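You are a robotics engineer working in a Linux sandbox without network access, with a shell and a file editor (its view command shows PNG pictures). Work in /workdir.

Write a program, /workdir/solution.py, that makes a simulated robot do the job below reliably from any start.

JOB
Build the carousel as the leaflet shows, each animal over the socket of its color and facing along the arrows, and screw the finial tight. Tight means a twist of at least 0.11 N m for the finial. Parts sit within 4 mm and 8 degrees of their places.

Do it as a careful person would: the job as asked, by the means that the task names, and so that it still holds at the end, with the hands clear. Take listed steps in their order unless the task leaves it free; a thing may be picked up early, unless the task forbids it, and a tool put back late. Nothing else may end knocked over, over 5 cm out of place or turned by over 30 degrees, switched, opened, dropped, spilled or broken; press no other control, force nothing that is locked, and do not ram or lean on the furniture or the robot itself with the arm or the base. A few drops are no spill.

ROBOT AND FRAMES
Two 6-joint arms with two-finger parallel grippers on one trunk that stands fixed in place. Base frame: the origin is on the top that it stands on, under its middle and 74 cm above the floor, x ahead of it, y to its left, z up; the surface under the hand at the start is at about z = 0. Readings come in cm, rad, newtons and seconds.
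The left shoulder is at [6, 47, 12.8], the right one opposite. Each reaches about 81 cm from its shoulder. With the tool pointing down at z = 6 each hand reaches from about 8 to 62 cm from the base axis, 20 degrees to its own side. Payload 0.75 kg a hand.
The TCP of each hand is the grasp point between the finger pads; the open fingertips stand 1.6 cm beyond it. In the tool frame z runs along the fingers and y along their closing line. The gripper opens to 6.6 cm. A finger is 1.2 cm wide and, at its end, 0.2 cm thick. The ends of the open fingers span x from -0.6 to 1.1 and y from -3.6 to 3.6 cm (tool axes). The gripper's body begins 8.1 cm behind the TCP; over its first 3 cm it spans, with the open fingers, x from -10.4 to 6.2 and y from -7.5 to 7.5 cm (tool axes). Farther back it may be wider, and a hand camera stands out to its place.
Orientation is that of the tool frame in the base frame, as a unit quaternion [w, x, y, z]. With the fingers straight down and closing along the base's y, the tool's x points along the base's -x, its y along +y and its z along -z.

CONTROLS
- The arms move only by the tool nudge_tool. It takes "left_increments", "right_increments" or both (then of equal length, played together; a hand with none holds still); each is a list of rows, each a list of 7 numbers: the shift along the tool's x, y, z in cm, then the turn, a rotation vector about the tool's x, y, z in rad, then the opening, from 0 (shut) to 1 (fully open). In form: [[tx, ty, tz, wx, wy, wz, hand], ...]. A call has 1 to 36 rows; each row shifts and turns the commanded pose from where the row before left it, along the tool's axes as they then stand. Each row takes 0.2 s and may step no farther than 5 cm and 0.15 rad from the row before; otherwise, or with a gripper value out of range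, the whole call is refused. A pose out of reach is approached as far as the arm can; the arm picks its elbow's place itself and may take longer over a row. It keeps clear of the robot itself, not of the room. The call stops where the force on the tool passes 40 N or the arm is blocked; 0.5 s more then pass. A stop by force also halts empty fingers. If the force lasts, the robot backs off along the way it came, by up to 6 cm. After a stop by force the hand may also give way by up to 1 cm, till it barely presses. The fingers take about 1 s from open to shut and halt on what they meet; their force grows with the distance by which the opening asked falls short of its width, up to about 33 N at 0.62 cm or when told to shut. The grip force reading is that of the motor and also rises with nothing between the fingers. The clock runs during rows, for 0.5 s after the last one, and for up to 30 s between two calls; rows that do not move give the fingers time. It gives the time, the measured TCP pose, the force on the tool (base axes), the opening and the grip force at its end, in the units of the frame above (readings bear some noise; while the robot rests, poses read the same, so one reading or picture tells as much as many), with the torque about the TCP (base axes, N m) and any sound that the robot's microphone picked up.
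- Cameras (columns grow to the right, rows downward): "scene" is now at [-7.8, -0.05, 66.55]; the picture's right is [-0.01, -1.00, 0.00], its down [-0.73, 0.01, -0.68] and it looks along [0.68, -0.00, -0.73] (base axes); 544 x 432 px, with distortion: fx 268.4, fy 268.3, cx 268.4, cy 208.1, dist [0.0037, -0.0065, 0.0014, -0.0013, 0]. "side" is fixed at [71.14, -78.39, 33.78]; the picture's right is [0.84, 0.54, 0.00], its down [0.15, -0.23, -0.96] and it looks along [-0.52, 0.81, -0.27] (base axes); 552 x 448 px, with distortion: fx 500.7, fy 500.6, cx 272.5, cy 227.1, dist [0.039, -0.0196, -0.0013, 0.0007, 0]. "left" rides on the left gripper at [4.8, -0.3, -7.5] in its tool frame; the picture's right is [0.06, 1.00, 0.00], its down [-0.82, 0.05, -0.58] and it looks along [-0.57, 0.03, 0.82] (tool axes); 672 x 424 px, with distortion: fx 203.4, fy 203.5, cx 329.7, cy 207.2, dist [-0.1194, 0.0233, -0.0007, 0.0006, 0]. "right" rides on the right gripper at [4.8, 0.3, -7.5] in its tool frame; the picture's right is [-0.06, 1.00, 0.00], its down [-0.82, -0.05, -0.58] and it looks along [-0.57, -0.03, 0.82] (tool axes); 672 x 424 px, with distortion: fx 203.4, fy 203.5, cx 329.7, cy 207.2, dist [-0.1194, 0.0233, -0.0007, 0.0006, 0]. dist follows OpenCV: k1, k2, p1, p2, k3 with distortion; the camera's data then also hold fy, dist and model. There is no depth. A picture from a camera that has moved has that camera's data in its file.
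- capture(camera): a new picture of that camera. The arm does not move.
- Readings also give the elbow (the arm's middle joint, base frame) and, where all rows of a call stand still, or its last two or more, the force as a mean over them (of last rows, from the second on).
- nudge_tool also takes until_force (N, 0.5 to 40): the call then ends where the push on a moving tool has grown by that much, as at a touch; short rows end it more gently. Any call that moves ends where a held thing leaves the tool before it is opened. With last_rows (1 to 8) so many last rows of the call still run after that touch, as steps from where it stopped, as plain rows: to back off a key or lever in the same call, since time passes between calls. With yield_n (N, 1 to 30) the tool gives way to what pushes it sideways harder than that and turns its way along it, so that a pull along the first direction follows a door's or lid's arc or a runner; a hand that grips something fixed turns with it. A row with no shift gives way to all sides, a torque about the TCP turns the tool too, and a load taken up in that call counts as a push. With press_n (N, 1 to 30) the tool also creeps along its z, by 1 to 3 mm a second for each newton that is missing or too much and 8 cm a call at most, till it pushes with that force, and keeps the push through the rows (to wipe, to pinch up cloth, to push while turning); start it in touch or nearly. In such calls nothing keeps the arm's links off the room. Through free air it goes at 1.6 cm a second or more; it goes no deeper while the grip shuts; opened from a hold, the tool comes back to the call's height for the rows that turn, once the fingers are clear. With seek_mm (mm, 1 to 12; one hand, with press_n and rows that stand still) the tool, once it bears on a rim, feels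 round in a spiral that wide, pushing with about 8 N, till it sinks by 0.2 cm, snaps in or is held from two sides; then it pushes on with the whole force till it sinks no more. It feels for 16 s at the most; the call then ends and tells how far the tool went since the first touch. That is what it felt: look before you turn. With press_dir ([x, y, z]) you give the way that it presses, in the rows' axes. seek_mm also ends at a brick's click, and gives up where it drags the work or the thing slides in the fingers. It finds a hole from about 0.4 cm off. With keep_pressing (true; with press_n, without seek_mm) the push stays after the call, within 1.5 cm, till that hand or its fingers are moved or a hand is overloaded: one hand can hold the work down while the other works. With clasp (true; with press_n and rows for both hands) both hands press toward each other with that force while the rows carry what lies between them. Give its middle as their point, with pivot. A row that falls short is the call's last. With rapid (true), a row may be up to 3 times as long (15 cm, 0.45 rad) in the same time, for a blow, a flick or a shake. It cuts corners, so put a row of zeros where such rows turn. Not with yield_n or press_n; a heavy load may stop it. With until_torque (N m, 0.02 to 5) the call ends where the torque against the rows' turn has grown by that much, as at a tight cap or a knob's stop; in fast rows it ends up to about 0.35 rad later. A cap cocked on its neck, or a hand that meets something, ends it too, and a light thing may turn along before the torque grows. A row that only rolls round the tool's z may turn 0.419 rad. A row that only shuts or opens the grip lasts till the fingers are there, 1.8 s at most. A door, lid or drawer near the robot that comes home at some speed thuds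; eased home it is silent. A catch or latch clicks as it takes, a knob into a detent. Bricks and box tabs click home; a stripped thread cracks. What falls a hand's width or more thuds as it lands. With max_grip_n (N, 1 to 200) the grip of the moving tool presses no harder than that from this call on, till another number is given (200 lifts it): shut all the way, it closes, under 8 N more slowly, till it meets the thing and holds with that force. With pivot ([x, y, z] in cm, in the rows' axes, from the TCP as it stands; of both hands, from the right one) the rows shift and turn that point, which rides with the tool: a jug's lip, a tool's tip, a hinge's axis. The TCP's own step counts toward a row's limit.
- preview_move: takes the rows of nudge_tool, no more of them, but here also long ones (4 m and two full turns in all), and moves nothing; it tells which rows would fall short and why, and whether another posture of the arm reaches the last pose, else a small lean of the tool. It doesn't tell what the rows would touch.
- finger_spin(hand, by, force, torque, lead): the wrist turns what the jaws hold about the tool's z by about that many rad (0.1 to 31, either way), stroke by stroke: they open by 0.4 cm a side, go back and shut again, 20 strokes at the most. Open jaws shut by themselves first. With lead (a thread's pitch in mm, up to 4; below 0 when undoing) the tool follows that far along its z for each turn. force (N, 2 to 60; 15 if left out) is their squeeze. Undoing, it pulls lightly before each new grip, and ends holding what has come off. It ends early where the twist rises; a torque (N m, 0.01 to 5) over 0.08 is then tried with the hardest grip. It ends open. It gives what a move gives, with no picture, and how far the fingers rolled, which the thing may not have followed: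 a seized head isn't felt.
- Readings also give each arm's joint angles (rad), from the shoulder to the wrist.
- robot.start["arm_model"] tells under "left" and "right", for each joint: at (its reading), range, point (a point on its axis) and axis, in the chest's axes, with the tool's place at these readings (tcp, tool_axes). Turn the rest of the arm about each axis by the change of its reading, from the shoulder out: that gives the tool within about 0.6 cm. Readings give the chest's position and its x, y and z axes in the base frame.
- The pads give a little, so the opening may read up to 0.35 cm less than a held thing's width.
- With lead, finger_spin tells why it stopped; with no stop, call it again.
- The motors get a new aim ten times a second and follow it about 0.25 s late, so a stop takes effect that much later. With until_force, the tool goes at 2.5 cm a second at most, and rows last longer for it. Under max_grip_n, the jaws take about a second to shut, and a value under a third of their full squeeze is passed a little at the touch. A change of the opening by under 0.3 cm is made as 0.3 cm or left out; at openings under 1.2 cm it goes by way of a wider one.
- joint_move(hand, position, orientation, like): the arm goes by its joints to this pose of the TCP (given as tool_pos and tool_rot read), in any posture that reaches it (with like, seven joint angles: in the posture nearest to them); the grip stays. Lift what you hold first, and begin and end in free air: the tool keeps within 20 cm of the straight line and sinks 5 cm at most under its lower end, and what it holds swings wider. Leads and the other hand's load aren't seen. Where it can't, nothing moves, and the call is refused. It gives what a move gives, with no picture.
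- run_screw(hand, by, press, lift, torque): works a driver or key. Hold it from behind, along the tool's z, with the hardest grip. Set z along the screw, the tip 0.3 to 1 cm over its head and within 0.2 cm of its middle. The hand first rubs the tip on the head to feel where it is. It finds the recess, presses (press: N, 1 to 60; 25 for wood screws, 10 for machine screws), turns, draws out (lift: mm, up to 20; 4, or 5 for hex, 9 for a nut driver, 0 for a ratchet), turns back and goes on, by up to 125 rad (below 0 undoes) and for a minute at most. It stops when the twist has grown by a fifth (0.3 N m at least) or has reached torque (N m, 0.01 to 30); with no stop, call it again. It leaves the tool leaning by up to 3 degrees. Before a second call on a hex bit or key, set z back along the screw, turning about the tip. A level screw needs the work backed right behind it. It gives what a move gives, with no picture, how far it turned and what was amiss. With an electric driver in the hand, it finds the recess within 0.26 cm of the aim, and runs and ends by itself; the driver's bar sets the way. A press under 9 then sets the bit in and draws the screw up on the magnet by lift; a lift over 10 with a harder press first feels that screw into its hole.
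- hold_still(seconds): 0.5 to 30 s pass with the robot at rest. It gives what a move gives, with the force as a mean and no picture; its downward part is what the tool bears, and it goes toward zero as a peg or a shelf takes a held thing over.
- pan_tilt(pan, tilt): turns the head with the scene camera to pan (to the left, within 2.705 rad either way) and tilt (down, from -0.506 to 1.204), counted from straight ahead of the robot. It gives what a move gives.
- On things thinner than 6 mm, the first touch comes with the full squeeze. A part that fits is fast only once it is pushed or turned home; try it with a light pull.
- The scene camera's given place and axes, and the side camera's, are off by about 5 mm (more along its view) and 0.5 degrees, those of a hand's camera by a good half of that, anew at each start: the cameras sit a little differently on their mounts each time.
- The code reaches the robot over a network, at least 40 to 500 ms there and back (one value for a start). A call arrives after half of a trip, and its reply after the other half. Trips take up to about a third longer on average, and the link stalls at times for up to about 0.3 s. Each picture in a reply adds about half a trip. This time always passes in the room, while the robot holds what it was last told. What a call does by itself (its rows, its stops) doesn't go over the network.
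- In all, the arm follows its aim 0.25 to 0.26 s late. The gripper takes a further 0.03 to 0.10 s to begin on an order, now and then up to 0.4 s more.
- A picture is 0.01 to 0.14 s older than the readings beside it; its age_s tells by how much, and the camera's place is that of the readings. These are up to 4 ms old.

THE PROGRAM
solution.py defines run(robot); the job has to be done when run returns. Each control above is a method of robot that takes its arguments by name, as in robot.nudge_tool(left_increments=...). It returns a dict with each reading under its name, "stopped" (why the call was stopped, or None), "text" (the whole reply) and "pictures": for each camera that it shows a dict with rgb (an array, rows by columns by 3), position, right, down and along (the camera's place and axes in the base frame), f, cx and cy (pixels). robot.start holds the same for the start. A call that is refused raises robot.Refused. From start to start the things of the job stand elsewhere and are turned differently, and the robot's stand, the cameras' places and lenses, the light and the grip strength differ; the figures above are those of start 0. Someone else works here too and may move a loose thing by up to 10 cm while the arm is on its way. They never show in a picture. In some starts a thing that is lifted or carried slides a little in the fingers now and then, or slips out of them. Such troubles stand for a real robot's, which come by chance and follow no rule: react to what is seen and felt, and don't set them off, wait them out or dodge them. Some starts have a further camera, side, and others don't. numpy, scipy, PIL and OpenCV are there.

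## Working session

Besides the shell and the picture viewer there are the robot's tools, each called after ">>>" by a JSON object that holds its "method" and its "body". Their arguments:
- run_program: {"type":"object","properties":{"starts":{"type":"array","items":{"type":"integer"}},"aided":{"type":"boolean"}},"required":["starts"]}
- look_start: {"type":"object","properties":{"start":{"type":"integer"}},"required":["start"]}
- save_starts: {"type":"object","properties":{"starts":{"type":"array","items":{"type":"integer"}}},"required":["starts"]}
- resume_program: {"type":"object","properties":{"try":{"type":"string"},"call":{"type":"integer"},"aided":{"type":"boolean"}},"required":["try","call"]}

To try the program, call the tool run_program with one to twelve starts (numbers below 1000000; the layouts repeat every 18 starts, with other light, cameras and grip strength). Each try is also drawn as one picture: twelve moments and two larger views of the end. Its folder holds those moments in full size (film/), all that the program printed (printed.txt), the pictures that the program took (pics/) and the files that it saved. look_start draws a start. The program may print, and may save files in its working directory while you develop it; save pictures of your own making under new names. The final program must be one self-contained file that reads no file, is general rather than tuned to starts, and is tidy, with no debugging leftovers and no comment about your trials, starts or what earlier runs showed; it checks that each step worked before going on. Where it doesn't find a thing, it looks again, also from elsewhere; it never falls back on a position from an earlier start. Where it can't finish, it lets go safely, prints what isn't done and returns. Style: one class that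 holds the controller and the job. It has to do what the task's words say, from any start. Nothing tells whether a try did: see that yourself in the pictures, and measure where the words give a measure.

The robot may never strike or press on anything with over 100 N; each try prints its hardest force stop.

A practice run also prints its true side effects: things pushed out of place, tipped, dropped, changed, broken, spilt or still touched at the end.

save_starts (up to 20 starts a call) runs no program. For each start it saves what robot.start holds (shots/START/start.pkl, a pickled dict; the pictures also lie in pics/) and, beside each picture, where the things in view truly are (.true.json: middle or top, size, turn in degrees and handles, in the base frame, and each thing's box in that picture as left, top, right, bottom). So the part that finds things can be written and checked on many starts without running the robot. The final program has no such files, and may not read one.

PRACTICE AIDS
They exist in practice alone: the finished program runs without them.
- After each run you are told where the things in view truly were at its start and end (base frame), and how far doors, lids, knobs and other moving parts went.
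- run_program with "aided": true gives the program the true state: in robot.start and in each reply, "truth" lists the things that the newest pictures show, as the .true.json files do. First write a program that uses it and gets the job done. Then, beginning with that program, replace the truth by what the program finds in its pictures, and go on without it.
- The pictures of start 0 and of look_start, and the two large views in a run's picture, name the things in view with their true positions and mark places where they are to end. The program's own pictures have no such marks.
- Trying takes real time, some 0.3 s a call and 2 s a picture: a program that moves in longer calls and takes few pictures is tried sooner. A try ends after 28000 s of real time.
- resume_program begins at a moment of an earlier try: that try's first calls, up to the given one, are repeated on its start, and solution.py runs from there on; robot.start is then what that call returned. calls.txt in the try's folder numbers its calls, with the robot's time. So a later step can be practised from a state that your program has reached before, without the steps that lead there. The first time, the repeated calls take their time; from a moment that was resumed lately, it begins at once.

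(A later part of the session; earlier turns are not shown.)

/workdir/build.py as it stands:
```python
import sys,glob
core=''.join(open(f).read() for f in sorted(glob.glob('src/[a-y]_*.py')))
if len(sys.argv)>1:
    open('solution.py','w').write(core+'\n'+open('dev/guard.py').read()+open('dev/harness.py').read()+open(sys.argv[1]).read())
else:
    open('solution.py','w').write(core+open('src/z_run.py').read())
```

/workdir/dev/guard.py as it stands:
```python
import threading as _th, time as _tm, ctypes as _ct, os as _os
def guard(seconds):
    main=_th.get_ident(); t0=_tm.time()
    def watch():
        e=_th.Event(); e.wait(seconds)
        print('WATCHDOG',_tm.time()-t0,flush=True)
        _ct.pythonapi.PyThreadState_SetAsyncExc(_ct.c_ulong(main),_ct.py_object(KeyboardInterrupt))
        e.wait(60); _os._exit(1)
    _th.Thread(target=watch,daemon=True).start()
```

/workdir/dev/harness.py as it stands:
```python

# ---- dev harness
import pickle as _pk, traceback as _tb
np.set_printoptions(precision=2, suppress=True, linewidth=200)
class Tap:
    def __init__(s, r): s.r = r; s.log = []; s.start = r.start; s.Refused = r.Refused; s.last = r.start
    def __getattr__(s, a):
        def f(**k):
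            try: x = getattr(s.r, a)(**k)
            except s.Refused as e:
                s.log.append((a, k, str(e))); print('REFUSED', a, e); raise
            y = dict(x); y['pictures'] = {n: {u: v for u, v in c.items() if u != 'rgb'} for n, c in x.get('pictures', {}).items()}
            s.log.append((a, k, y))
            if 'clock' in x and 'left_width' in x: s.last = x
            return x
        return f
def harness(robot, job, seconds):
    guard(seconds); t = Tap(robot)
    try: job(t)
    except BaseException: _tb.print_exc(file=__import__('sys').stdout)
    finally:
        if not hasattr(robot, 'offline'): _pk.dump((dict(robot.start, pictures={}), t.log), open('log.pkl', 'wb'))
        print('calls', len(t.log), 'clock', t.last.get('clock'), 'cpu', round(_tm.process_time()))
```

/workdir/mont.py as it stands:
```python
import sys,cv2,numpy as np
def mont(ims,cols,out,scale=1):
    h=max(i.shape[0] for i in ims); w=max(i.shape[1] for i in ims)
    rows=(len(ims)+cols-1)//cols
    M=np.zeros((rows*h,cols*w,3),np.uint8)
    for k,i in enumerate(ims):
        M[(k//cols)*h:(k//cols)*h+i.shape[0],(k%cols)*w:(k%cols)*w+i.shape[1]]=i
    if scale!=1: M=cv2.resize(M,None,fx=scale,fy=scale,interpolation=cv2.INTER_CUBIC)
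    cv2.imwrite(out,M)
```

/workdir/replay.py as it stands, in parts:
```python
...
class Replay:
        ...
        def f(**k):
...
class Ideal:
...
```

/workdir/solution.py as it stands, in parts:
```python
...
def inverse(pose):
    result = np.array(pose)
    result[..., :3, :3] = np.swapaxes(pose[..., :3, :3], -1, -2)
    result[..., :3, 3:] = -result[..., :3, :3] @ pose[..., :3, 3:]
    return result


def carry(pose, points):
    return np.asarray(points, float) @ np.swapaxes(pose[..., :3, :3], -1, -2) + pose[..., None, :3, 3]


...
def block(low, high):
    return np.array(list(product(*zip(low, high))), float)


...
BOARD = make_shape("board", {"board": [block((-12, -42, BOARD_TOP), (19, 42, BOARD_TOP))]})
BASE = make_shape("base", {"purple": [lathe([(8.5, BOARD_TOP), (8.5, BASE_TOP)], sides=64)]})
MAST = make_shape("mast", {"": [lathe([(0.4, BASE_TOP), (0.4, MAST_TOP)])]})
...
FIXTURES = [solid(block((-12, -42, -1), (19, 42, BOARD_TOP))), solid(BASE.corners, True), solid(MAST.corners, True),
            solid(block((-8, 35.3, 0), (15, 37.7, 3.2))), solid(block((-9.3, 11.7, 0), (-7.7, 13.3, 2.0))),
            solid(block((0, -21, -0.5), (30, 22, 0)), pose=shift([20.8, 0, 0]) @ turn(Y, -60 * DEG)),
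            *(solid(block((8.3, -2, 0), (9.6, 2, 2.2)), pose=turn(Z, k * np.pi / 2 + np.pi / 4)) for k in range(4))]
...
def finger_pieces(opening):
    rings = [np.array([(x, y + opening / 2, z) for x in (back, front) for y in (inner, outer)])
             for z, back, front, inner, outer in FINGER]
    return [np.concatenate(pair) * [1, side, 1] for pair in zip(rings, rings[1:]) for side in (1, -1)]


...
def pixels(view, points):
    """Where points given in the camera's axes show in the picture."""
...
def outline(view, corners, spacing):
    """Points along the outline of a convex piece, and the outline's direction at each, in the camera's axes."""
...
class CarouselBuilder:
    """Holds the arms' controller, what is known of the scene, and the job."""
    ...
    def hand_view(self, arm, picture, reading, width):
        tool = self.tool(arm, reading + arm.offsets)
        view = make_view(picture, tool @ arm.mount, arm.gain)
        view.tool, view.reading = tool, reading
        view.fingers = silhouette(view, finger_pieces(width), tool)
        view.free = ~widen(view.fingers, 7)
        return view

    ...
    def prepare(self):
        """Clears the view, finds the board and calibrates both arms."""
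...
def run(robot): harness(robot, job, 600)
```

```bash
cd /workdir
cat > dbg.py <<'E'
from mont import mont
import cv2,numpy as np
import solution as S
def show(view,items,centre=None,half=70,scale=4):
    """items: (pieces, pose, colour)"""
    im=(np.clip(view.rgb,0,1)**.8*255).astype(np.uint8)[...,::-1]
    if centre is None: x0=y0=0; x1,y1=im.shape[1],im.shape[0]
    else:
        c=np.int32(np.clip(centre,half,np.array(im.shape[1::-1])-half)); x0,y0=c-half; x1,y1=c+half
    im=cv2.resize(im[y0:y1,x0:x1],None,fx=scale,fy=scale,interpolation=cv2.INTER_CUBIC)
    for pieces,pose,col in items:
        for p in pieces:
            u=S.pixels(view,S.outline(view,S.carry(S.inverse(view.pose)@pose,p),2)[0])
            for a in (u-[x0,y0]+.5)*scale-.5:
                if np.all(np.abs(a)<5000): cv2.circle(im,tuple(np.int32(np.rint(a)).tolist()),1 if scale>2 else 0,col,-1)
    return im
E
cat > t10.py <<'E'
from solution import *
from replay import *
from dbg import *
ims=[]
for k in (0,3,6,13):
    r=Replay(f'runs/007_start{k}'); b=CarouselBuilder(r); V=[]
    L=b.look
    def look(arm): v=L(arm); V.append((arm,v)); return v
    b.look=look; b.prepare()
    for arm,v in (V[2],V[10]):
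        v=b.hand_view(arm,v.picture,v.reading,6.6)
        im=show(v,[(finger_pieces(6.6)[-4:],v.tool,(0,255,0)),(BASE.pieces+MAST.pieces,np.eye(4),(0,0,255))],scale=3)
        ims.append(im[300:800,550:1450])
        if k==0 and arm.side==1: cv2.imwrite('v/b.png',show(v,[(finger_pieces(6.6),v.tool,(0,255,0)),(BASE.pieces+MAST.pieces+BOARD.pieces+[block(-f.half,f.half)+f.pose[:3,3] for f in FIXTURES[3:5]],np.eye(4),(0,0,255))],scale=2))
mont(ims,2,'v/a.png',.9)
E
python3 t10.py
```

```text
Traceback (most recent call last):
  File "/workdir/t10.py", line 6, in <module>
    r=Replay(f'runs/007_start{k}'); b=CarouselBuilder(r); V=[]
  File "/workdir/replay.py", line 8, in __init__
    s.d=d; s.start,s.log=pickle.load(open(d+'/log.pkl','rb')); s.i=0; s.files=sorted(f for f in glob.glob(d+'/pics/*.png') if '/000_' not in f); s.files.sort(key=lambda f:int(f.split('/')[-1].split('_')[0])); s.k=0
                                     ~~~~^^^^^^^^^^^^^^^^^^^
FileNotFoundError: [Errno 2] No such file or directory: 'runs/007_start0/log.pkl'
```

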